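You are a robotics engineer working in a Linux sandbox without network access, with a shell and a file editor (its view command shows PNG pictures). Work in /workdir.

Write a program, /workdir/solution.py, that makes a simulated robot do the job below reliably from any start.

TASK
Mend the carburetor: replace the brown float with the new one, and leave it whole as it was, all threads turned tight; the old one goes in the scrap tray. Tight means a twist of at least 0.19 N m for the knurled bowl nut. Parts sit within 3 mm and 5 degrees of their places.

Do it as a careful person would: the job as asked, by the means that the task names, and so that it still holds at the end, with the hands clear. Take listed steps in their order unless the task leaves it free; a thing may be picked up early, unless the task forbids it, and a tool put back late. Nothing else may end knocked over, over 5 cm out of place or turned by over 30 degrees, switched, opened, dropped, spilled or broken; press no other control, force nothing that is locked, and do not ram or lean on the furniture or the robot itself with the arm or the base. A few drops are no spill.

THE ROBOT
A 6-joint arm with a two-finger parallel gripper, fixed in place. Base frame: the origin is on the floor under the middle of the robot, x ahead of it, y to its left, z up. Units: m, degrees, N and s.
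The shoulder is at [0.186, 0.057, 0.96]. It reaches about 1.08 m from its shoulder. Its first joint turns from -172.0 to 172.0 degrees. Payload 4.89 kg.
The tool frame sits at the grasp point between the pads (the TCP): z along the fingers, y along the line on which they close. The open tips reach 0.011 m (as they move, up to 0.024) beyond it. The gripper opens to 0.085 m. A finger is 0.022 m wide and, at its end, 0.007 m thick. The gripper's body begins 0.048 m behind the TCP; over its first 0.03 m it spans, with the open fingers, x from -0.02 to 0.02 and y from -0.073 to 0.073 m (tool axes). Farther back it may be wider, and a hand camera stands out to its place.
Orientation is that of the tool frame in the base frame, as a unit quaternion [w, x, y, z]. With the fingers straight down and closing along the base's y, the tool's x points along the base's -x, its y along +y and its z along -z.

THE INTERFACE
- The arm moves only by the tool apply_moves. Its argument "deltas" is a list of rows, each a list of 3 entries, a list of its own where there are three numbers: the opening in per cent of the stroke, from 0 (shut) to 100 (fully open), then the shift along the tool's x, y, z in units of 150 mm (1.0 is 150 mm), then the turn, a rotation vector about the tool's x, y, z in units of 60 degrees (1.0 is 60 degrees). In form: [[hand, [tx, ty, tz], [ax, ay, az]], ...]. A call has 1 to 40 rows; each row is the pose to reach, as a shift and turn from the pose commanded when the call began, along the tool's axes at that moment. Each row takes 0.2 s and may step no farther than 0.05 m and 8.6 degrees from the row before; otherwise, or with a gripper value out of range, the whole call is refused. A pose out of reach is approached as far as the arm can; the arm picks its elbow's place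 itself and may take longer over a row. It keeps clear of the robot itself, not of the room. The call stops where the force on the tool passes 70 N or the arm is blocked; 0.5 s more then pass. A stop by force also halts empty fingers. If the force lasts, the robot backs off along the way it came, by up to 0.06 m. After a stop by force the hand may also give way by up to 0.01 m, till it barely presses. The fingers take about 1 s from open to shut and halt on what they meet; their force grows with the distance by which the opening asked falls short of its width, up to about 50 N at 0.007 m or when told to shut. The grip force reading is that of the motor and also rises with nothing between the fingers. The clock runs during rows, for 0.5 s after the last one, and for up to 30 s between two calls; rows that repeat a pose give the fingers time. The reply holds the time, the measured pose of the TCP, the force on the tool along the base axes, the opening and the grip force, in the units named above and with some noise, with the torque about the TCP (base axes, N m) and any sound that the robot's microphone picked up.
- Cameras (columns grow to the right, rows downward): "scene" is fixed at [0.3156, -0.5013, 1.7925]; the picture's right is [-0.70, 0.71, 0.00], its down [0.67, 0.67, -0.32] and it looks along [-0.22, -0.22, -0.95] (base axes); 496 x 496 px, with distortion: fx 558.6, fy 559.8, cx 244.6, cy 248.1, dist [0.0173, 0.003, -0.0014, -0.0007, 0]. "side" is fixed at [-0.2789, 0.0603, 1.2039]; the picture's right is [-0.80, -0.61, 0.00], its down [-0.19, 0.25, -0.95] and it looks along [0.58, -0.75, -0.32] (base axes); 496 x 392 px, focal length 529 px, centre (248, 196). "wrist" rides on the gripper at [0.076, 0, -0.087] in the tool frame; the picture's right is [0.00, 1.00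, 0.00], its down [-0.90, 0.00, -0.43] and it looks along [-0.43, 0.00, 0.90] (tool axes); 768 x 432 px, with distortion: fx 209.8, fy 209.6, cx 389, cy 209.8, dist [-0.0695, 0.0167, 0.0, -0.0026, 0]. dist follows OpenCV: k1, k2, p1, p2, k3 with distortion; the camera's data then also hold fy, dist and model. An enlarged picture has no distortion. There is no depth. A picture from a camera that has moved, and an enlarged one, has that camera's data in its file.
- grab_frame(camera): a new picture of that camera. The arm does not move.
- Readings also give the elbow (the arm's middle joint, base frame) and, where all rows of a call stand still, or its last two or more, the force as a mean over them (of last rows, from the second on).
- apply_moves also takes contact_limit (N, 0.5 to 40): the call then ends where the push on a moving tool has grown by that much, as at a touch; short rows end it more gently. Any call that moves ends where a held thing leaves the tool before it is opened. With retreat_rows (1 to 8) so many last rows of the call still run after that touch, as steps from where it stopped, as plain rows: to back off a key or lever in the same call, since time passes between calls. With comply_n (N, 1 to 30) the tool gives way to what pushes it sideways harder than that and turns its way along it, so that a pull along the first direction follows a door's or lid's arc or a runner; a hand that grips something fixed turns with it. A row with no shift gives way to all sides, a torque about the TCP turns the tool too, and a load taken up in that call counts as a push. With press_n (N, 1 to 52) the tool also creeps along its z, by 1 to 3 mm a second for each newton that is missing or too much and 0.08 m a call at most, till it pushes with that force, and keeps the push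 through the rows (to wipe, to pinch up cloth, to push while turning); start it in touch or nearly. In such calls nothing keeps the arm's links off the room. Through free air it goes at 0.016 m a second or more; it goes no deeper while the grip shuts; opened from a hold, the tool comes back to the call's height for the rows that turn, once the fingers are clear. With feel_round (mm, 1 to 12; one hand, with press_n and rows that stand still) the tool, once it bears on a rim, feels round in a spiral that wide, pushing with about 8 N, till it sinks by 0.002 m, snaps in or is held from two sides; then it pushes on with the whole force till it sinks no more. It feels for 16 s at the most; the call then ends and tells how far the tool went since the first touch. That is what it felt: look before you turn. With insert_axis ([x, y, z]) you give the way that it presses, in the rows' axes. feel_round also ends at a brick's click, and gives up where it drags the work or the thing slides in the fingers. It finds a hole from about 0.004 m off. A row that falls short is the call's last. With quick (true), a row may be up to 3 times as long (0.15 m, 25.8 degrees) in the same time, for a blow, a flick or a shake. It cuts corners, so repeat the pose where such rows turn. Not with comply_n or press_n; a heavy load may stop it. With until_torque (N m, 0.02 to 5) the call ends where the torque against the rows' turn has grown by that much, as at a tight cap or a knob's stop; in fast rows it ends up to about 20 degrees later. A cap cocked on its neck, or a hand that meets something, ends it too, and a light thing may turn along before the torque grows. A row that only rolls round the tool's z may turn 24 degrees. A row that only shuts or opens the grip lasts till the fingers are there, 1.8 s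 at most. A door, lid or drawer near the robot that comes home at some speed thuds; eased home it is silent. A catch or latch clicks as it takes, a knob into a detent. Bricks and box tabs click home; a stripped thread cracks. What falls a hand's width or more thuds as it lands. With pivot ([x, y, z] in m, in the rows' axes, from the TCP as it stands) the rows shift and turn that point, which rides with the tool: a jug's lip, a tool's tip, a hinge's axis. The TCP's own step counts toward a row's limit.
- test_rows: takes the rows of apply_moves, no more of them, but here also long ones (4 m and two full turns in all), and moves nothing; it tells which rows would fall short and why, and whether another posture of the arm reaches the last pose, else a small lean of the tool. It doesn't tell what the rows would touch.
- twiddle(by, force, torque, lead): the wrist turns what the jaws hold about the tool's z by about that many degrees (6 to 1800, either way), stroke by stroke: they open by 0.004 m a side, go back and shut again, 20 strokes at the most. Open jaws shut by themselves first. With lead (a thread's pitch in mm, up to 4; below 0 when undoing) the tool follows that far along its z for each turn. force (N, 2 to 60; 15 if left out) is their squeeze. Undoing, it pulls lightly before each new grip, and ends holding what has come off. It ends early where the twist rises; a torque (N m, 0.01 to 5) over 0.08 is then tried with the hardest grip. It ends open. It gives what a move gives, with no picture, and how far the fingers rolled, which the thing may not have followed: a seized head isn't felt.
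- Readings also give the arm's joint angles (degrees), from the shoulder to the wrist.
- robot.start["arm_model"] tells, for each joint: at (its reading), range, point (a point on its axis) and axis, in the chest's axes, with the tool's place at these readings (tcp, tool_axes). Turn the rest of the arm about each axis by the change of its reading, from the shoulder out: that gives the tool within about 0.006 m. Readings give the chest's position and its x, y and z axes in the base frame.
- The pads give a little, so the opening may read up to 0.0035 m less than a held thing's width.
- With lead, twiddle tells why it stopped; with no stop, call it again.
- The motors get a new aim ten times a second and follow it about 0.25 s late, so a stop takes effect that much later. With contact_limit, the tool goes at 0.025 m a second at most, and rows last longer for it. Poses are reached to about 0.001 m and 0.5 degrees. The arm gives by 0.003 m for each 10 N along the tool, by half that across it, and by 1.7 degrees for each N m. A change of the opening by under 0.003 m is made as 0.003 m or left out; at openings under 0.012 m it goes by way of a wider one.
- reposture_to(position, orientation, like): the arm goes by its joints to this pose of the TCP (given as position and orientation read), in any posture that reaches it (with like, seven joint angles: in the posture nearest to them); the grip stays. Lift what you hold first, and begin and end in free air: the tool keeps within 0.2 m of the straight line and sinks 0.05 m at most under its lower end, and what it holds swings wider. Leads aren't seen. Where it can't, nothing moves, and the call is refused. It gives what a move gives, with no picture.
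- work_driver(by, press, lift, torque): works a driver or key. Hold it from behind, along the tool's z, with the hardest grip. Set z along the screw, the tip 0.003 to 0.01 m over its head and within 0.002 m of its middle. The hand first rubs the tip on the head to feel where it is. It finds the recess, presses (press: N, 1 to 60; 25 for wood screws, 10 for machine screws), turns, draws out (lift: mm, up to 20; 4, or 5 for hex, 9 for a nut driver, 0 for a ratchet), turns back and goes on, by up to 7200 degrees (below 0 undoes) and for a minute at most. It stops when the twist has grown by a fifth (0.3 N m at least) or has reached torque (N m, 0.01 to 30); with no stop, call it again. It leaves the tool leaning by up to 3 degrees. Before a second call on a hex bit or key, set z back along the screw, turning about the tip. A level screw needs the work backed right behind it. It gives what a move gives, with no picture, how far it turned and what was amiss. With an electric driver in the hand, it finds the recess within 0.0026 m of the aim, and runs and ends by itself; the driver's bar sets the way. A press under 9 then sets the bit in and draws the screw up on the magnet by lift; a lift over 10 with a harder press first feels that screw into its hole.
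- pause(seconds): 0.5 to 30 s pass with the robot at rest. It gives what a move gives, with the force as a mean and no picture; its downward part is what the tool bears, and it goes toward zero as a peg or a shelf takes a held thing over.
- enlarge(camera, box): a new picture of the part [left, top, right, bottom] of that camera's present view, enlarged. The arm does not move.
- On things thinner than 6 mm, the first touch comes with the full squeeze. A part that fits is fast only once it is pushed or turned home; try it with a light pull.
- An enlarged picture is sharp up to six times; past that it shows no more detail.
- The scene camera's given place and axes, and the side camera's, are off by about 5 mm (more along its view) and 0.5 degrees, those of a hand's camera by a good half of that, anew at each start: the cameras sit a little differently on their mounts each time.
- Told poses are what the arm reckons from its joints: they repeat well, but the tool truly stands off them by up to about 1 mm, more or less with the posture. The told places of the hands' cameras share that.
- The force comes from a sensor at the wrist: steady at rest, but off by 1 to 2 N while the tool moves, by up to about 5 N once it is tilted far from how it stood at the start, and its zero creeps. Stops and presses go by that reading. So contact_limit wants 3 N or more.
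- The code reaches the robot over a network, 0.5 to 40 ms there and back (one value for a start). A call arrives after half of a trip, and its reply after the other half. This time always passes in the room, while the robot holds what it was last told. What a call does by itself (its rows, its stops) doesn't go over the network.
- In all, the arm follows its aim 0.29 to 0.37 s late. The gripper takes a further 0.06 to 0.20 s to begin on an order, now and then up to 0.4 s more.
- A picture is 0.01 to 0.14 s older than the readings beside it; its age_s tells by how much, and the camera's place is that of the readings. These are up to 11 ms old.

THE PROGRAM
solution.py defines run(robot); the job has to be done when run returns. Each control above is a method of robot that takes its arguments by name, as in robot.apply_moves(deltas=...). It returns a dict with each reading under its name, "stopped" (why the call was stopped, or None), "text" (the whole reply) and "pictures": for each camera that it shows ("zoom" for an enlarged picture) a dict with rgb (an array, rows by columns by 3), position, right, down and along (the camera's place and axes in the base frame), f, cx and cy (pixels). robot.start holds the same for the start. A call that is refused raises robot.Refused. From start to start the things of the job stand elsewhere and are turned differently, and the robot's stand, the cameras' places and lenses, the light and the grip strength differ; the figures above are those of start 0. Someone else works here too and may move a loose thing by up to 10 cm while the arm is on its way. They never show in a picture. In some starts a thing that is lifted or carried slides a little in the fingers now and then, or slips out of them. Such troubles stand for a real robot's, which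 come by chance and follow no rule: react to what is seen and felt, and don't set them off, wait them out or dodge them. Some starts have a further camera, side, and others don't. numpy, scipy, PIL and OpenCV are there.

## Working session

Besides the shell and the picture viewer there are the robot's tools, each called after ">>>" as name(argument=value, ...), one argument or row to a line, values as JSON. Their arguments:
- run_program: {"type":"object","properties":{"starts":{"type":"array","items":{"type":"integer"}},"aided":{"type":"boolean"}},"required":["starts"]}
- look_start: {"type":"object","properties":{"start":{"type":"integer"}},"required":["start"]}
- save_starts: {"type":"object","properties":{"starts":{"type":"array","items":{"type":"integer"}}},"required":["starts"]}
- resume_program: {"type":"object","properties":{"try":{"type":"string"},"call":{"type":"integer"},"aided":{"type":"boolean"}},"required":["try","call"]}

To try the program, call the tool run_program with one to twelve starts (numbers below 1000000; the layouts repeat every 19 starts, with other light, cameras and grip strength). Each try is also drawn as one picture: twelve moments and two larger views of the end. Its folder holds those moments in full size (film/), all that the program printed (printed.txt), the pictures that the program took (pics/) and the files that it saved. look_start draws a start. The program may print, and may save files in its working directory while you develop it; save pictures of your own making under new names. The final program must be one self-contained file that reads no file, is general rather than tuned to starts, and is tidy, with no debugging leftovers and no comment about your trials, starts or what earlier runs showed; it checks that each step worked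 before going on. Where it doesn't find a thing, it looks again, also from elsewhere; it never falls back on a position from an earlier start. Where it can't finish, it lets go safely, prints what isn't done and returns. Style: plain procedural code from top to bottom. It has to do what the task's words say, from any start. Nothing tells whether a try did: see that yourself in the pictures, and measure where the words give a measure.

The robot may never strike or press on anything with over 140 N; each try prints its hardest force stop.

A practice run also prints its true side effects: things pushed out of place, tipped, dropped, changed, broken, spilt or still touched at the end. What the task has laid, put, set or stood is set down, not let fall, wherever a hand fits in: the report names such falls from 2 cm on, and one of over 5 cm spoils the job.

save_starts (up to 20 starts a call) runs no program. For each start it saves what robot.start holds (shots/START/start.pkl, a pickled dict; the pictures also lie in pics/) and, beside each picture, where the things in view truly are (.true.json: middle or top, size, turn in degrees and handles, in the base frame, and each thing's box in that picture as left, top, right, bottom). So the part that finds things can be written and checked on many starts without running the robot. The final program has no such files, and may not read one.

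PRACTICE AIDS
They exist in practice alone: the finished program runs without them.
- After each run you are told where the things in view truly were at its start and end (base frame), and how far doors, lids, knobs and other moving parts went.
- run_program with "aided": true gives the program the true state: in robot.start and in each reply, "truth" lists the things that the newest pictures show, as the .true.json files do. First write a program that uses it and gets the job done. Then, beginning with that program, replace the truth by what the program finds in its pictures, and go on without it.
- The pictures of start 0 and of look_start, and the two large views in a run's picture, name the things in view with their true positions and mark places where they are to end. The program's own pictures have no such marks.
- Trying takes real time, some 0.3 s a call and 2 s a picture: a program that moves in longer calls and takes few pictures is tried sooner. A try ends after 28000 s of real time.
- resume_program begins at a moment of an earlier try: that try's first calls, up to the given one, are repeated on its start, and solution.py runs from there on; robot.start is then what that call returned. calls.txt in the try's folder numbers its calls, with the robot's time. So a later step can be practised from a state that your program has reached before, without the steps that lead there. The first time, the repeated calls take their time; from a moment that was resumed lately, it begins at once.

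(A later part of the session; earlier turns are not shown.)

```bash
cd /workdir; ls runs | tail -15; cat runs/027_start45/out.txt | head -120; wc dev/main.py
```

```text
026_start30
026_start31
026_start32
027_start33
027_start34
027_start35
027_start36
027_start37
027_start38
027_start39
027_start40
027_start43
027_start44
027_start45
027_start47
[0 0] > find_carburetor
[1 0]   grab_frame scene pic 0
[2 0]   enlarge scene pic 1
[2 0]   fit q 0.17 [754.7, -801.0, 732.2]
[3 0]   enlarge scene pic 2
[3 0]   fit q 0.68 [-18.4, -777.6, 809.8]
[3 0] < find_carburetor  deck [-18.4, -777.6, 809.8] DECKERR [1.6, -2.6, 1.8] mount [0.0, 0.0, 0.0, 0.0, 0.0, 0.0]
[3 0] > approach_carburetor
[4 0]   test_rows would fall short: row 1, 2, 3, 4, 5, 6, 7, 8, 9, 10, 11, 12, 13, 14, 15, 16, 17, 18, 19, 20, 21, 22 (row 1: the arm would meet the robot's body; short
[5 0]   test_rows every row is in reach
[6 5.9]   apply_moves {} 18 position: [-0.0081, -0.6779, 1.0313]; wrist_force: [0.0, -0.1, -0.1]; moment: [0.01, -0.01, 0.01]; finger_gap: 0.0851; gripper_force: 0.0
[7 5.9]   grab_frame wrist pic 3
[8 5.9]   enlarge wrist pic 4
[8 5.9]   fit q 0.62 [-17.4, -773.4, 810.3]
[9 5.9]   test_rows every row is in reach
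[10 8.2]   apply_moves {} 5 position: [-0.0175, -0.7741, 0.9265]; wrist_force: [-0.2, 0.0, 0.0]; moment: [0.0, -0.01, 0.0]; finger_gap: 0.0851; gripper_force: 0.0
[11 8.2]   enlarge wrist pic 5
[11 8.2]   fit q 0.85 [-17.2, -773.2, 811.1]
[12 10.7]   apply_moves {} 2 position: [-0.0168, -0.7734, 0.9273]; wrist_force: [-0.6, 0.5, -0.3]; moment: [-0.06, -0.08, 0.0]; finger_gap: 0.0115; gripper_force: 0.0
[13 11.7]   apply_moves {} 2 position: [-0.0168, -0.7734, 0.9273]; wrist_force: [-0.5, 0.5, -0.1]; mean force: [-0.54, 0.4, -0.15]; moment: [-0.07, -0.07, 0.0]; finger_gap: 0.0115; gripper_force: 0.0
[14 15.7]   apply_moves {'contact_limit': 4} 22 position: [-0.0177, -0.7729, 0.8863]; wrist_force: [-0.3, 0.0, 0.8]; moment: [-0.03, -0.03, 0.02]; finger_gap: 0.0115; gripper_force: 0.1; stopped in row 17: the force on the tool changed by as much as was asked; the commanded pose now lies on the row's line, as far along as the tool got
[14 15.7] < approach_carburetor  deck [-17.2, -773.2, 808.3] DECKERR [2.8, 1.8, 0.3] mount [0.0, 0.0, 0.0, 0.0, 0.0, 0.0]
[14 15.7] > calibrate
[15 16.6]   apply_moves {} 2 position: [-0.0175, -0.7728, 0.9099]; wrist_force: [-0.1, 0.2, -0.5]; moment: [-0.04, -0.01, 0.0]; finger_gap: 0.0115; gripper_force: 0.0
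[16 19.2]   apply_moves {} 10 position: [-0.0176, -0.7729, 0.9098]; wrist_force: [0.2, 0.5, -0.2]; moment: [-0.07, 0.01, 0.0]; finger_gap: 0.0849; gripper_force: 0.1
[17 19.2]   enlarge wrist pic 6
[17 19.2]   fit q 0.86 [-17.0, -777.2, 810.8]
[18 19.2]   grab_frame wrist pic 7
[19 24.0]   apply_moves {} 19 position: [-0.0172, -0.7731, 0.91]; wrist_force: [0.2, 0.4, -0.3]; moment: [-0.08, 0.03, 0.02]; finger_gap: 0.0849; gripper_force: 0.0
[20 24.0]   enlarge wrist pic 8
[20 24.0]   fit q 0.86 [-21.0, -772.0, 811.2]
[21 24.0]   grab_frame wrist pic 9
[22 26.9]   apply_moves {} 10 position: [-0.0171, -0.7732, 0.9505]; wrist_force: [-0.1, 0.3, -0.5]; moment: [-0.06, -0.01, 0.0]; finger_gap: 0.0849; gripper_force: 0.1
[23 26.9]   enlarge wrist pic 10
[23 26.9]   fit q 0.85 [-17.3, -773.5, 810.7]
[24 28.2]   apply_moves {} 2 position: [-0.0172, -0.7732, 0.9104]; wrist_force: [-0.4, 0.3, -0.1]; moment: [-0.04, -0.05, 0.01]; finger_gap: 0.0849; gripper_force: 0.0
[25 28.2]   enlarge wrist pic 11
[25 28.2]   fit q 0.87 [-17.1, -773.6, 811.1]
[26 28.2]   grab_frame wrist pic 12
[26 28.2] < calibrate  deck [-19.9, -775.4, 808.3] DECKERR [0.1, -0.4, 0.3] mount [-2.6, 1.1, 3.4, -0.9, -0.5, -3.7]
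[26 28.2] > transfer bowl nut
[26 28.2]   > find bowl nut
[27 31.1]     apply_moves {} 2 position: [-0.0172, -0.7732, 0.9107]; wrist_force: [-0.3, 0.4, 0.0]; mean force: [-0.29, 0.24, -0.05]; moment: [-0.05, -0.04, 0.01]; finger_gap: 0.0396; gripper_force: 0.1
[27 31.1]     > inspect bowl nut
[27 31.1]       > hover
[28 31.1]         test_rows every row is in reach
[29 32.1]         apply_moves {} 2 position: [-0.0201, -0.7752, 0.9109]; wrist_force: [0.1, 0.1, -0.2]; moment: [-0.03, 0.03, -0.02]; finger_gap: 0.0396; gripper_force: 0.1
[29 32.1]       < hover  lean 0 then 0 yaw 0 cost 0.0 point [-19.9, -775.4, 854.8]
[30 32.1]       grab_frame wrist pic 13
[31 32.1]       enlarge wrist pic 14
[31 32.1]       > accept bowl nut
[31 32.1]       < accept bowl nut True q 0.89 tilt 0 head 0 true ([-20.0, -775.0, 854.0], 0, True) place [-19.9, -775.4, 847.7] free-place [-0.1, -0.3, -0.6] ERR [0.1, -0.4, 1.2]
[31 32.1]     < inspect bowl nut True 
[31 32.1]   < find bowl nut  
[31 32.1]   > take bowl nut
[31 32.1]     > hover
[32 32.1]       test_rows every row is in reach
[33 33.5]       apply_moves {} 2 position: [-0.0201, -0.7752, 0.9109]; wrist_force: [0.4, 0.1, -0.2]; moment: [-0.03, 0.07, -0.01]; finger_gap: 0.0396; gripper_force: 0.0
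[33 33.5]     < hover  lean 0 then 0 yaw 0 cost 0.0 point [-19.9, -775.4, 855.2]
[34 36.9]     apply_moves {'contact_limit': 4} 14 position: [-0.0198, -0.7762, 0.8753]; wrist_force: [0.0, 0.6, -0.1]; moment: [-0.09, -0.02, 0.02]; finger_gap: 0.0396; gripper_force: 0.0
[34 36.9]     > measure bowl nut
[35 36.9]       enlarge wrist pic 15
[35 36.9]       fit q 0.93 [-20.1, -775.6, 847.2]
[35 36.9]       > accept bowl nut
[35 36.9]       < accept bowl nut True q 0.93 tilt 0 head 0 true ([-20.0, -775.0, 854.0], 0, True) place [-19.9, -775.4, 847.5] free-place [-0.2, -0.2, -0.3] ERR [0.1, -0.4, 1.0]
[35 36.9]     < measure bowl nut  
[35 36.9]     > unscrew
[36 104.8]       twiddle {'by': -800, 'lead': -1, 'force': 30, 'torque': 1} 0 position: [-0.02, -0.7747, 0.8779]; wrist_force: [0.0, 0.5, -0.4]; mean force: [0.07, 0.36, -0.15]; moment: [-0.08, 0.0, 0.02]; finger_gap: 0.0375; gripper_force: 0.0; fingers rolled: -800.0; strokes: 6
[37 107.8]       apply_moves {} 12 position: [-0.0198, -0.7758, 0.8784]; wrist_force: [-0.2, 0.3, -0.1]; moment: [-0.05, -0.03, 0.02]; finger_gap: 0.0405; gripper_force: 0.0
[37 107.8]       > measure bowl nut
[38 107.8]         enlarge wrist pic 16
[38 107.8]         fit q 0.93 [-20.2, -775.5, 849.5]
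[38 107.8]         > accept bowl nut
[38 107.8]         < accept bowl nut True q 0.93 tilt 0 head 0 true ([-20.0, -775.0, 857.0], 0, True) place [-19.9, -775.4, 849.6] free-place [-0.3, -0.1, -0.1] ERR [0.1, -0.4, 0.1]
[38 107.8]       < measure bowl nut  
[39 109.1]       apply_moves {'contact_limit': 6} 2 position: [-0.0199, -0.776, 0.8772]; wrist_force: [0.4, -0.1, -0.2]; moment: [0.0, 0.06, 0.01]; finger_gap: 0.0405; gripper_force: 0.0
[40 176.7]       twiddle {'by': -800, 'lead': -1, 'force': 30, 'torque': 1} 0 position: [-0.0196, -0.7749, 0.8809]; wrist_force: [0.1, 0.3, -0.3]; mean force: [0.11, 0.23, -0.17]; moment: [-0.06, 0.0, -0.01]; finger_gap: 0.0375; gripper_force: 0.1; fingers rolled: -800.0; strokes: 6
[41 179.7]       apply_moves {} 12 position: [-0.0199, -0.7756, 0.881]; wrist_force: [-0.5, 0.2, 0.2]; moment: [-0.01, -0.09, 0.03]; finger_gap: 0.0407; gripper_force: 0.1
[41 179.7]       > measure bowl nut
[42 179.7]         enlarge wrist pic 17
[42 179.7]         fit q 0.94 [-20.3, -775.6, 851.7]
[42 179.7]         > accept bowl nut
[42 179.7]         < accept bowl nut True q 0.94 tilt 0 head 0 true ([-20.0, -775.0, 859.0], 0, True) place [-19.9, -775.4, 852.0] free-place [-0.4, -0.2, -0.3] ERR [0.1, -0.4, 0.5]
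[42 179.7]       < measure bowl nut  
[43 180.9]       apply_moves {'contact_limit': 6} 2 position: [-0.0198, -0.7756, 0.8801]; wrist_force: [-0.2, 0.1, 0.2]; moment: [0.0, -0.04, 0.03]; finger_gap: 0.0407; gripper_force: 0.1
[44 232.7]       twiddle {'by': -800, 'lead': -1, 'force': 30, 'torque': 1} 0 position: [-0.02, -0.7753, 0.8873]; wrist_force: [-0.1, -0.1, -0.6]; moment: [0.03, 0.0, 0.0]; finger_gap: 0.0239; gripper_force: 45.3; fingers rolled: -680.0; strokes: 5; stopped: it has come off its thread and is still held
[44 232.7]     < unscrew  
[45 233.7]     apply_moves {} 2 position: [-0.0199, -0.7753, 0.8871]; wrist_force: [-0.4, -0.2, -0.6]; mean force: [-0.05, 0.04, -0.53]; moment: [0.03, -0.04, 0.0]; finger_gap: 0.0239; gripper_force: 19.7
[45 233.7]     > measure bowl nut
[46 233.7]       enlarge wrist pic 18
[46 233.7]       fit q 0.83 [-19.1, -775.2, 857.9]
[46 233.7]       > accept bowl nut
[46 233.7]       < accept bowl nut True q 0.83 tilt 0 head 0 true ([-20.0, -775.0, 866.0], 0, True) place [-19.9, -775.4, 858.9] free-place [0.8, 0.3, -1.0] ERR [0.1, -0.4, 0.4]
[46 233.7]     < measure bowl nut  
[47 235.0]     apply_moves {} 2 position: [-0.0198, -0.7753, 0.8989]; wrist_force: [-0.3, 0.3, -0.3]; moment: [-0.06, -0.05, 0.01]; finger_gap: 0.0239; gripper_force: 19.7
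[48 239.4]     apply_moves {} 19 position: [-0.0196, -0.7755, 0.899]; wrist_force: [-0.8, 0.1, -0.1]; moment: [-0.01, -0.12, 0.01]; finger_gap: 0.0239; gripper_force: 19.3
[48 239.4]   < take bowl nut True bowl nut q 0.83 offset [0.2, 0.0, 28.2] HELDERR ([0.4, 0.6, 0.3], 0)
[48 239.4]   > park
[48 239.4]     > hover
[49 239.4]       test_rows every row is in reach
[50 241.6]       apply_moves {} 7 position: [-0.0209, -0.6558, 0.8116]; wrist_force: [0.0, -0.5, -0.4]; moment: [0.09, 0.0, 0.01]; finger_gap: 0.0239; gripper_force: 19.6
[50 241.6]     < hover  lean 0 then 0 yaw 0 cost 0.1 point [-19.9, -655.4, 740.3]
[50 241.6]     > check_hold
[51 241.6]       enlarge wrist pic 19
[51 241.6]       fit q 0.94 [-20.9, -656.7, 783.0]
[51 241.6]     < check_hold True bowl nut q 0.94 offset [-0.1, 0.6, 27.6] HELDERR ([0.6, 0.0, 1.5], 0)
[51 241.6]     > set_down
[52 242.8]       apply_moves {} 2 position: [-0.0207, -0.6554, 0.8114]; wrist_force: [0.2, 0.0, -0.7]; moment: [0.0, 0.02, 0.02]; finger_gap: 0.0239; gripper_force: 19.2
[53 244.2]       apply_moves {'contact_limit': 8} 4 position: [-0.0207, -0.6555, 0.7945]; wrist_force: [0.3, 0.3, 0.1]; moment: [-0.02, 0.04, 0.02]; finger_gap: 0.0239; gripper_force: 19.4
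[54 247.1]       apply_moves {'contact_limit': 4} 14 position: [-0.0205, -0.6556, 0.7689]; wrist_force: [-0.1, -0.2, 0.7]; moment: [0.04, -0.02, 0.02]; finger_gap: 0.0239; gripper_force: 19.3; stopped in row 11: the force on the tool changed by as much as was asked; the commanded pose now lies on the row's line, as far along as the tool got
[55 248.4]       apply_moves {} 2 position: [-0.0205, -0.6556, 0.7688]; wrist_force: [-0.2, 0.0, 0.4]; mean force: [-0.02, -0.03, 0.6]; moment: [0.01, -0.02, 0.02]; finger_gap: 0.0405; gripper_force: 0.0
[55 248.4]     < set_down True 
[55 248.4]   < park True 
[55 248.4]   > find bowl nut
[56 250.0]     apply_moves {} 5 position: [-0.0211, -0.6545, 0.9103]; wrist_force: [-0.3, 0.5, -0.3]; moment: [-0.06, -0.05, 0.0]; finger_gap: 0.0405; gripper_force: 0.0
[57 251.0]     apply_moves {} 2 position: [-0.021, -0.6545, 0.9103]; wrist_force: [0.0, 0.6, -0.3]; mean force: [-0.1, 0.4, -0.32]; moment: [-0.08, -0.02, 0.0]; finger_gap: 0.0405; gripper_force: 0.1
[57 251.0]     > inspect bowl nut
[57 251.0]       > hover
[58 251.0]         test_rows every row is in reach
[59 252.1]         apply_moves {} 2 position: [-0.0203, -0.6552, 0.9103]; wrist_force: [0.1, 0.6, -0.2]; moment: [-0.1, 0.0, 0.02]; finger_gap: 0.0405; gripper_force: 0.0
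 1264  7954 61683 dev/main.py
```

```bash
cd /workdir; sed -n 1,430p dev/main.py
```

```text
"""Replace the brown float of a carburetor with the new one.

The nut, the washer and the bowl are taken off and parked on the bench, the brown float is set in
the scrap tray, and the new float, the bowl, the washer and the nut go on again. All of these parts
are round: each is found by its colour and measured by fitting its rims to an enlarged picture.
A part's place is the middle of its foot; the carburetor's is the middle of the deck that bears the bowl.
"""
import itertools
from types import SimpleNamespace

import cv2
import numpy as np
from scipy.spatial.transform import Rotation

MM = 0.001
UP = np.array([0.0, 0.0, 1.0])

# Colours: the lowest and the highest greenness, warmth and lightness, against those of the bench.
BENCH = ((-0.08, -0.28, -9), (0.15, 0.3, 9))
BRASS = ((-0.06, 0.5, -9), (0.25, 2.0, 9))
BROWN = ((-0.33, 0.55, -9), (-0.02, 1.6, 0.15))
RED = ((-2.0, 0.5, -9), (-0.35, 3.0, 9))
BLACK = ((-0.33, -0.2, -9), (-0.09, 0.4, -0.15))
WHITE = ((-0.3, -0.15, 0.1), (-0.09, 0.38, 9))

# Half sections in mm: radius, and height over the part's foot.
NUT = [(3.2, 0), (7.4, 0), (7.4, 5.8), (11.7, 5.8), (12.37, 6.25), (12.37, 14.3), (11.9, 15), (3.25, 14.75)]
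WASHER = [(3.38, 0.28), (9.03, 0.28), (9.03, 2.79), (3.38, 2.79)]
BOWL = [(24, 0), (26.55, 0), (26.55, 2), (25.4, 3.4), (25.4, 28.3), (22.5, 32), (6.5, 31.9), (5.45, 36.3),
        (3.5, 36.4), (3.5, 30), (21.5, 30), (24, 27.5)]
FLOAT = [(6.63, 0), (18, 0), (20.1, 2), (20.1, 18), (18.05, 20.1), (7.5, 20.2), (6.63, 19)]
BODY = [(0, -6), (28.5, -6), (28.5, -1.4), (27.5, -0.5), (27.5, 0), (3, 0), (3, 49), (2.05, 50.4), (0, 50.4)]

DECK_HEIGHT = 0.068         # over the bench
NUT_HOME = 0.039            # the foot of the tight nut, over the deck
NUT_TOP = 0.054             # over the deck
TRAVEL_HEIGHT = 0.102       # of the TCP, over the deck
LOOSE_HEIGHT = 0.034        # what the loose things on the bench stand at the most
TRAY_RIM, TRAY_FLOOR, TRAY_WALL = 0.030, 0.004, 0.007
TRAY_SIZE = np.array([0.13, 0.10])
TIGHT, AIMED_TWIST = 0.19, 0.30     # N m
TIPPED = 7                  # degrees of tilt
THIN = 0.006                # a lower part is taken with the fingertips on the ground

STROKE = 0.085
WRIST_LENGTH = 0.242        # from the TCP back to the arm's wrist
SWING_AXIS = np.array([0.06, 0.0, 0.0])
LEANS = (0, 6, 12, 18, 24, 30, -6, -12, -18, -24)
CELL, CELLS = 0.003, 321    # the map of the bench round the carburetor


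class Stuck(Exception):
    """The job cannot go on."""


# ---------------------------------------------------------------- geometry

def unit(vector):
    return vector / np.linalg.norm(vector, axis=-1, keepdims=True)


def turn(rotation_vector):
    return Rotation.from_rotvec(rotation_vector).as_matrix()


def at_level(point, z):
    return np.array([point[0], point[1], z])


def apart(a, b):
    """The distance in plan."""
    return np.linalg.norm((a - b)[..., :2], axis=-1)


def bearing(point):
    return np.arctan2(point[1] - SWING_AXIS[1], point[0] - SWING_AXIS[0])


def heading(angle):
    return np.array([np.cos(angle), np.sin(angle), 0.0])


def tool_axes(point, yaw=0.0, lean=0.0):
    """Fingers down over a point, the camera toward the robot; then leant outward and turned (degrees)."""
    leant = turn([0, -np.radians(lean), 0]) @ np.diag([-1.0, 1.0, -1.0])
    return turn(UP * (bearing(point) + np.radians(yaw))) @ leant


def lean_of(upward):
    """The hand's lean at which this direction of the tool frame points up."""
    return np.degrees(np.arctan2(-upward[0], -upward[2]))


def yaw_and_lean(point, axes):
    yaw = np.degrees(np.arctan2(-axes[0, 1], axes[1, 1]) - bearing(point))
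    return np.array([(yaw + 180) % 360 - 180, lean_of(UP @ axes)])


def frame_of(axis):
    """Three axes as columns, the given one last."""
    x = unit(np.cross(np.eye(3)[np.argmin(abs(axis))], axis))
    return np.stack([x, np.cross(axis, x), axis], 1)


def circle(count):
    angles = np.linspace(0, 2 * np.pi, count, endpoint=False)
    return np.stack([np.cos(angles), np.sin(angles), 0 * angles], 1)


def hand_boxes(gap):
    """Opposite corners, in the tool frame, of boxes that enclose the gripper at this opening."""
    half = gap / 2
    tip = np.interp(gap, [0.025, 0.04, 0.052, 0.066, 0.085], [0.024, 0.0228, 0.021, 0.018, 0.011])
    boxes = [((-0.038, -0.038, -0.15), (0.038, 0.038, -0.072)), ((-0.02, -0.045, -0.08), (0.02, 0.045, -0.046))]
    for side in (-1, 1):
        boxes += [((-0.0115, side * (half - 0.0003), tip - 0.04), (0.0115, side * (half + 0.007), tip + 0.0005)),
                  ((-0.011, side * half, tip - 0.04), (0.011, side * (half + 0.015), tip - 0.005)),
                  ((-0.015, side * half, -0.05), (0.015, side * (half + 0.03), tip - 0.034)),
                  ((-0.02, side * (half - 0.001), -0.08), (0.02, side * (0.058 + 0.4 * half), tip - 0.05))]
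    return boxes


# ---------------------------------------------------------------- pictures

def make_view(picture):
    """A picture with its camera; `free` marks the pixels that the hand does not cover."""
    free = np.zeros(picture['rgb'].shape[:2], np.uint8)
    free[3:-3, 3:-3] = 1
    return dict(rgb=picture['rgb'], free=free, edges={}, origin=np.array(picture['position'], float),
                axes=np.array([picture['right'], picture['down'], picture['along']], float),
                focal=np.array([picture['f'], picture.get('fy', picture['f'])], float),
                centre=np.array([picture['cx'], picture['cy']], float),
                distortion=np.array(picture.get('dist', np.zeros(5)), float))


def remounted(view, error):
    """The view with its camera shifted and turned along its own axes."""
    return dict(view, origin=view['origin'] + error[:3] @ view['axes'], axes=turn(error[3:]) @ view['axes'])


def project(view, points):
    local = (points - view['origin']) @ view['axes'].T
    depth = np.maximum(local[..., 2], 0.005)
    x, y = local[..., 0] / depth, local[..., 1] / depth
    if view['distortion'].any():
        k1, k2, p1, p2, k3 = view['distortion']
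        r2 = x * x + y * y
        radial = 1 + r2 * (k1 + r2 * (k2 + r2 * k3))
        x, y = (x * radial + 2 * p1 * x * y + p2 * (r2 + 2 * x * x),
                y * radial + 2 * p2 * x * y + p1 * (r2 + 2 * y * y))
    return np.clip(np.stack([x, y], -1) * view['focal'] + view['centre'], -20000, 20000)


def ray(view, pixel):
    flat = ((np.array(pixel) - view['centre']) / view['focal']).reshape(1, 1, 2)
    return unit(np.append(cv2.undistortPoints(flat, np.eye(3), view['distortion']), 1) @ view['axes'])


def pixels_per_metre(view, point):
    return view['focal'][0] / np.linalg.norm(point - view['origin'])


def sample(image, pixels):
    flat = pixels.reshape(-1, pixels.shape[-2], 2).astype(np.float32)
    return cv2.remap(image, flat, None, cv2.INTER_LINEAR).reshape(pixels.shape[:-1] + image.shape[2:])


def read_picture(job, camera, picture):
    """A view with the camera's known error taken out and its colours measured against the bench."""
    view = make_view(picture)
    if camera == 'wrist':
        view = remounted(view, job.mount_error)
        for low, high in hand_boxes(job.gap):
            corners = job.place + np.array(list(itertools.product(*zip(low, high)))) @ job.axes.T
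            cv2.fillConvexPoly(view['free'], cv2.convexHull(project(view, corners).astype(np.int32)), 0)
    logs = np.log(cv2.GaussianBlur(view['rgb'].astype(np.float32), (0, 0), 0.7) + 4)
    tints = logs @ np.float32([[-0.5, 1, 1 / 3], [1, 0, 1 / 3], [-0.5, -1, 1 / 3]])
    green = (tints[..., 0] > 0.09) & (abs(tints[..., 1] + 0.05) < 0.33)
    if green.mean() > 0.05:
        job.bench_tint[camera] = np.median(tints[green], 0)
    view['tints'] = tints - job.bench_tint.get(camera, np.float32([0.19, -0.05, 4.5]))
    return view


def look(job, camera):
    return read_picture(job, camera, job.robot.grab_frame(camera=camera)['pictures'][camera])


def look_closely(job, camera, point, radius):
    """An enlarged view that takes in a ball round the point."""
    lens = job.lenses[camera]
    if camera == 'wrist':
        lens = dict(lens, origin=job.place + job.axes @ lens['origin'], axes=lens['axes'] @ job.axes.T)
    size = np.array(lens['rgb'].shape[1::-1])
    half = size * np.clip(radius * pixels_per_metre(lens, point) / size[1], 1 / 12, 1 / 4)
    middle = np.clip(project(lens, point), half, size - half)
    box = [int(edge) for edge in (*(middle - half), *(middle + half))]
    return read_picture(job, camera, job.robot.enlarge(camera=camera, box=box)['pictures']['zoom'])


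def colour_mask(view, colour):
    low, high = colour
    return ((view['tints'] > low) & (view['tints'] < high)).all(2).astype(np.float32) * view['free']


# ---------------------------------------------------------------- fitting round shapes

def make_shape(sections, rims, walls=()):
    """A body of revolution: its solid on a 0.1 mm grid, and the edges that show in pictures.

    These are its circular rims and, where the sight grazes them, its cylindrical walls.
    """
    solid = np.zeros((1500, 400), np.uint8)
    for section in sections:
        cv2.fillPoly(solid, [np.round(np.array(section) * 10 + [0, 750]).astype(np.int32)], 1)
    edges = []
    for radius, z in rims:
        ring = circle(int(24 + 3 * radius))
        edges.append([(ring * radius + UP * z) * MM, np.cross(UP, ring), 0 * ring])
    for radius, low, high in walls:
        ring = circle(72)
        edges += [[(ring * radius + UP * z) * MM, 0 * ring + UP, ring] for z in np.arange(low + 0.7, high, 1.4)]
    points, tangents, wall_normals = np.concatenate(edges, 1)
    return dict(solid=cv2.erode(solid, np.ones((5, 5), np.uint8)), points=points, tangents=tangents,
                wall_normals=wall_normals)


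def visible_rims(shape, view, foot, axis):
    """The edge points that the camera sees, from the foot, and their normals in the picture."""
    frame = frame_of(axis)
    toward_eye = unit((view['origin'] - foot) @ frame - shape['points'])
    edge = abs((shape['wall_normals'] * toward_eye).sum(1)) < 0.044 * np.linalg.norm(toward_eye[:, :2], axis=1)
    sight = shape['points'][edge, None] + toward_eye[edge, None] * np.arange(0.4, 70, 0.8)[:, None] * MM
    cells = np.stack([np.hypot(sight[..., 0], sight[..., 1]) * 1e4, sight[..., 2] * 1e4 + 750], -1)
    points, tangents = shape['points'][edge] @ frame.T, shape['tangents'][edge] @ frame.T
    pixels = project(view, foot + points)
    seen = ~sample(shape['solid'], cells).any(1) & (sample(view['free'], pixels) > 0)
    along = unit((project(view, foot + points + 0.1 * MM * tangents) - pixels)[seen])
    return points[seen], along @ [[0, 1], [-1, 0]]


def edge_strength(view, blur, pixels, normals):
    """The contrast across the given normals, in all colours together."""
    if blur not in view['edges']:
        image = cv2.GaussianBlur(np.log(view['rgb'].astype(np.float32) + 25), (0, 0), blur)
        gx, gy = (cv2.Sobel(image, cv2.CV_32F, *order) * (0.31 * blur) for order in ((1, 0), (0, 1)))
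        view['edges'][blur] = np.dstack([(gx * gx).mean(2), (gx * gy).mean(2), (gy * gy).mean(2)])
    tensor, nx, ny = sample(view['edges'][blur], pixels), normals[..., 0], normals[..., 1]
    return np.sqrt(np.maximum(tensor[..., 0] * nx * nx + 2 * tensor[..., 1] * nx * ny + tensor[..., 2] * ny * ny, 0))


def nearest_edges(view, points, normals, width):
    """How far along its normal the likeliest edge lies from each point, and how clear that edge is."""
    steps = np.linspace(-width, width, 41)
    across = normals[:, None] * steps[:, None] * pixels_per_metre(view, points.mean(0))
    strength = edge_strength(view, 1.5, project(view, points)[:, None] + across, normals[:, None])
    strength = cv2.GaussianBlur(strength.astype(np.float32), (3, 3), 0)
    inner = strength[:, 1:-1]
    peaks = (inner > strength[:, :-2]) & (inner >= strength[:, 2:])
    best = (peaks * inner / (inner + 0.1) * np.exp(-1.5 * (steps[1:-1] / width) ** 2)).argmax(1) + 1
    before, top, after = (strength[np.arange(len(points)), best + k] for k in (-1, 0, 1))
    fraction = np.clip((before - after) / (2 * (before - 2 * top + after) - 1e-9), -0.5, 0.5)
    return steps[best] + fraction * (steps[1] - steps[0]), peaks.any(1) * np.clip((top - 0.02) / 0.08, 0, 1)


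def refine(shape, views, foot, axis, leeway):
    """Draw the rims onto the edges of the views.

    `leeway` tells how far the foot (3), the axis (3) and the camera's mount (6) may be expected to
    be off; zeros hold them. The quality is the share of the visible rims that lies on edges.
    """
    leeway = np.pad(leeway, (0, 12 - len(leeway)))
    loose, change = np.flatnonzero(leeway), np.zeros(12)
    for width in np.array([1.5] * (3 if leeway[3] else 1) + [1.0, 0.7, 0.5, 0.5]) * MM:
        matrix, pull = np.eye(len(loose)), -change[loose] / leeway[loose]
        place, hits, count = foot + change[:3], 0.0, 0
        for given in views:
            view = remounted(given, change[6:])
            points, normals = visible_rims(shape, view, place, turn(change[3:6]) @ axis)
            if len(points) < 12:
                continue
            offsets, weights = nearest_edges(view, place + points, normals, width)
            hits, count = hits + weights[abs(offsets) < 0.25 * MM].sum(), count + len(points)
            pixels, slopes = project(view, place + points), []
            for step in 0.01 * np.diag(leeway)[loose]:
                moved = project(remounted(given, (change + step)[6:]), place + step[:3] + points @ turn(step[3:6]).T)
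                slopes.append(100 * ((moved - pixels) * normals).sum(1))
            slopes = np.array(slopes) / pixels_per_metre(view, place + points.mean(0))
            weights = weights / (1 + (offsets / (0.3 * width)) ** 2) / (0.4 * MM) ** 2
            matrix += (slopes * weights) @ slopes.T
            pull += (slopes * weights) @ offsets
        change[loose] += np.linalg.solve(matrix, pull) * leeway[loose]
    return SimpleNamespace(foot=foot + change[:3], axis=turn(change[3:6]) @ axis, mount_error=change[6:],
                           quality=hits / max(count, 40))


def try_places(shape, view, foot, axis, across, deep):
    """Up to three places, from a grid across and along the line of sight, at which the rims lie best on edges."""
    points, normals = visible_rims(shape, view, foot, axis)
    if len(points) < 12:
        return
    line = foot + points.mean(0) - view['origin']
    distance, step = np.linalg.norm(line), max(0.5 * MM, across / 10)
    sideways = np.arange(-across, across + step / 2, step)
    depths = np.linspace(-deep, deep, 2 * int(deep / (0.022 * distance)) + 1)
    grid = np.array(list(itertools.product(sideways, sideways, depths)))
    feet = foot + grid @ frame_of(unit(line)).T
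    blur = max(1.5, round(0.5 * step * view['focal'][0] / distance))
    strength = edge_strength(view, blur, project(view, feet[:, None] + points[::2]), normals[::2])
    merit = (strength / (strength + 0.15)).mean(1)
    for _ in range(3):
        best = merit.argmax()
        yield SimpleNamespace(foot=feet[best], axis=axis, merit=merit[best])
        merit[np.linalg.norm((grid - grid[best]) * [1, 1, 0.2], axis=1) < 2.2 * step] = 0


def fit(shape, view, foot, across, deep, axis=UP):
    """The best fit within `across` of the foot sideways and `deep` along the line of sight.

    An axis that is not plumb is fitted as well.
    """
    leeway = np.repeat([0.03 * np.linalg.norm(foot - view['origin']), 0.17 * (abs(axis[2]) < 0.999)], 3)
    fits = [refine(shape, [view], start.foot, axis, leeway)
            for start in try_places(shape, view, foot, axis, across, deep)]
    return max(fits, key=lambda found: found.quality, default=SimpleNamespace(foot=foot, axis=axis, quality=0.0))


def along_sight(view, foot, middle, z):
    """Where the foot of a thing, seen with this foot and middle, is if it lies on level z."""
    line = middle - view['origin']
    return foot + line * (z - foot[2]) / line[2]


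# ---------------------------------------------------------------- the parts

def make_part(name, colour, section, tilts, face, seat, hold, opening, squeeze):
    """`tilts` are those at which it can lie, in degrees. The rest is in mm: `face` is a ring on the part's
    top, `seat` the height over the deck at which it is set on the stud, `hold` that of the TCP over its
    foot; the fingers go from `opening` to `squeeze` on it, and bear on its longest wall, about its waist."""
    radius, height = np.max(section, 0) * MM
    walls = [(r, low, high) for (r, low), (upper_r, high) in zip(section, section[1:]) if r == upper_r and high > low]
    _, low, high = max(walls, key=lambda wall: wall[2] - wall[1])
    return SimpleNamespace(name=name, colour=colour, shape=make_shape([section], section, walls), tilts=tilts,
                           hull=np.vstack([(circle(24) * r + UP * z) * MM for r, z in section]),
                           face=circle(36) * face[0] * MM + UP * face[1] * MM, radius=radius, height=height,
                           waist=(low + high) / 2 * MM, seat=seat * MM, hold=hold * MM, opening=opening * MM,
                           squeeze=squeeze * MM, place=None, axis=UP, failed_grips=[])


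def make_parts():
    return (make_part('bowl nut', BLACK, NUT, (0, 20, 50, 90, 160, 180), (8, 15), 45, 28, 40, 20),
            make_part('sealing washer', RED, WASHER, (0, 25, 90), (6.5, 3), 36, 21.5, 28, 13.5),
            make_part('float bowl', BRASS, BOWL, (0, 15, 35, 90, 166, 180), (18, 32), 0, 31, 66, 47),
            make_part('brown float', BROWN, FLOAT, (0, 15, 35, 60, 90), (13, 20), 4, 28, 54, 36),
            make_part('new float', WHITE, FLOAT, (0, 15, 35, 60, 90), (13, 20), 4, 28, 54, 36))


def make_carburetor():
    nut = [(radius, z + NUT_HOME / MM) for radius, z in NUT]
    return make_shape([nut, BOWL, BODY], nut[4:] + BOWL[1:6] + BODY[1:4] + BODY[7:8])


def tilt_of(axis):
    return np.degrees(np.arccos(np.clip(axis[2], -1, 1)))


def foot_height(part, tilt):
    """How high over the ground the part's foot is when it lies at this tilt."""
    return max(-(part.hull @ turn([0, np.radians(tilt), 0])[2]).min(), 0.0)


def ground_under(part):
    """The point of the ground under the part's middle."""
    return at_level(part.place + part.axis * part.height / 2, part.place[2] - foot_height(part, tilt_of(part.axis)))


def has_colour(view, part, foot, axis=UP):
    """Whether the part's colour shows on its top or, where it is tipped, round its waist."""
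    ring = part.face if tilt_of(axis) < 45 else part.face * [1, 1, 0] + UP * part.waist
    pixels = project(view, foot + ring @ frame_of(axis).T)
    return sample(colour_mask(view, part.colour), pixels).sum() > 0.4 * max(sample(view['free'], pixels).sum(), 12)


def match_outline(view, likeness, part, ground, tilt, angle):
    """Slide the outline of the part, lying tilted toward this angle, over a quarter-size map of its colour."""
    axis = turn(np.radians(tilt) * heading(np.radians(angle))) @ UP
    foot = at_level(ground - axis * part.waist, ground[2] + foot_height(part, tilt))
    pixels = project(view, foot + part.hull @ frame_of(axis).T) / 4
    corner = pixels.min(0)
    pattern = np.zeros(np.int32(pixels.max(0) - corner + 2)[::-1], np.float32)
    cv2.fillConvexPoly(pattern, cv2.convexHull(np.int32((pixels - corner) * 8)), 1, shift=3)
    merits = cv2.filter2D(likeness, -1, pattern, anchor=(0, 0), borderType=cv2.BORDER_CONSTANT)
    _, merit, _, best = cv2.minMaxLoc(merits)
    shift = 4 * (best - corner) / view['focal'] * ((foot - view['origin']) @ view['axes'][2])
    return SimpleNamespace(merit=merit, foot=foot + shift @ view['axes'][:2], axis=axis)


def likely_ways(view, likeness, part, ground, tilt):
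    """A few different ways of lying at this tilt in which the part fills its outline and its rims meet edges."""
    step = 3 / max(np.sin(np.radians(tilt)), 0.001)
    ways = [match_outline(view, likeness, part, ground, tilt, angle) for angle in np.arange(0, 360, step)]
    least = 0.6 * max(way.merit for way in ways)
    starts = [start for way in ways if way.merit > least
              for start in itertools.islice(try_places(part.shape, view, way.foot, way.axis, 0.003, 0), 1)]
    chosen = []
    for start in sorted(starts, key=lambda start: -start.merit):
        if all(start.axis @ other.axis < 0.995 for other in chosen):
            chosen.append(start)
    return chosen[:5 if tilt == 90 else 2]


def is_likely(job, view, part, found):
    """Whether a fit is the part: it must be the closer if it is tipped, or if the colour also shows round about."""
    middle, tipped = found.foot + found.axis * part.height / 2, abs(found.axis[2]) < 1
    halo = middle + circle(48) @ view['axes'] * (np.hypot(part.radius, part.height / 2) + 0.004)
    blend = 0 if on_stud(job, middle) else sample(colour_mask(view, part.colour), project(view, halo)).mean()
    close = found.quality > 0.45 + 0.08 * tipped + 0.15 * (blend > 0.15)
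    return close and not (tipped and blend > 0.35) and has_colour(view, part, found.foot, found.axis)


def fit_part(view, part, foot, across, axis=UP):
    """The best fit of the part near a place; where it does not fit lying flat, it may be a little askew."""
    found = askew = fit(part.shape, view, foot, across, 0.012, axis)
    for _ in range(4 if 0.2 < found.quality < 0.6 and abs(axis[2]) == 1 else 0):
        askew = refine(part.shape, [view], askew.foot, askew.axis, np.repeat([0.005, 0.17], 3))
    return askew if askew.quality > found.quality + 0.12 and abs(askew.axis[2]) > 0.97 else found


def standing(view, likeness, part, found):
    """How well a fit meets the edges and fills its outline with the part's colour.
```

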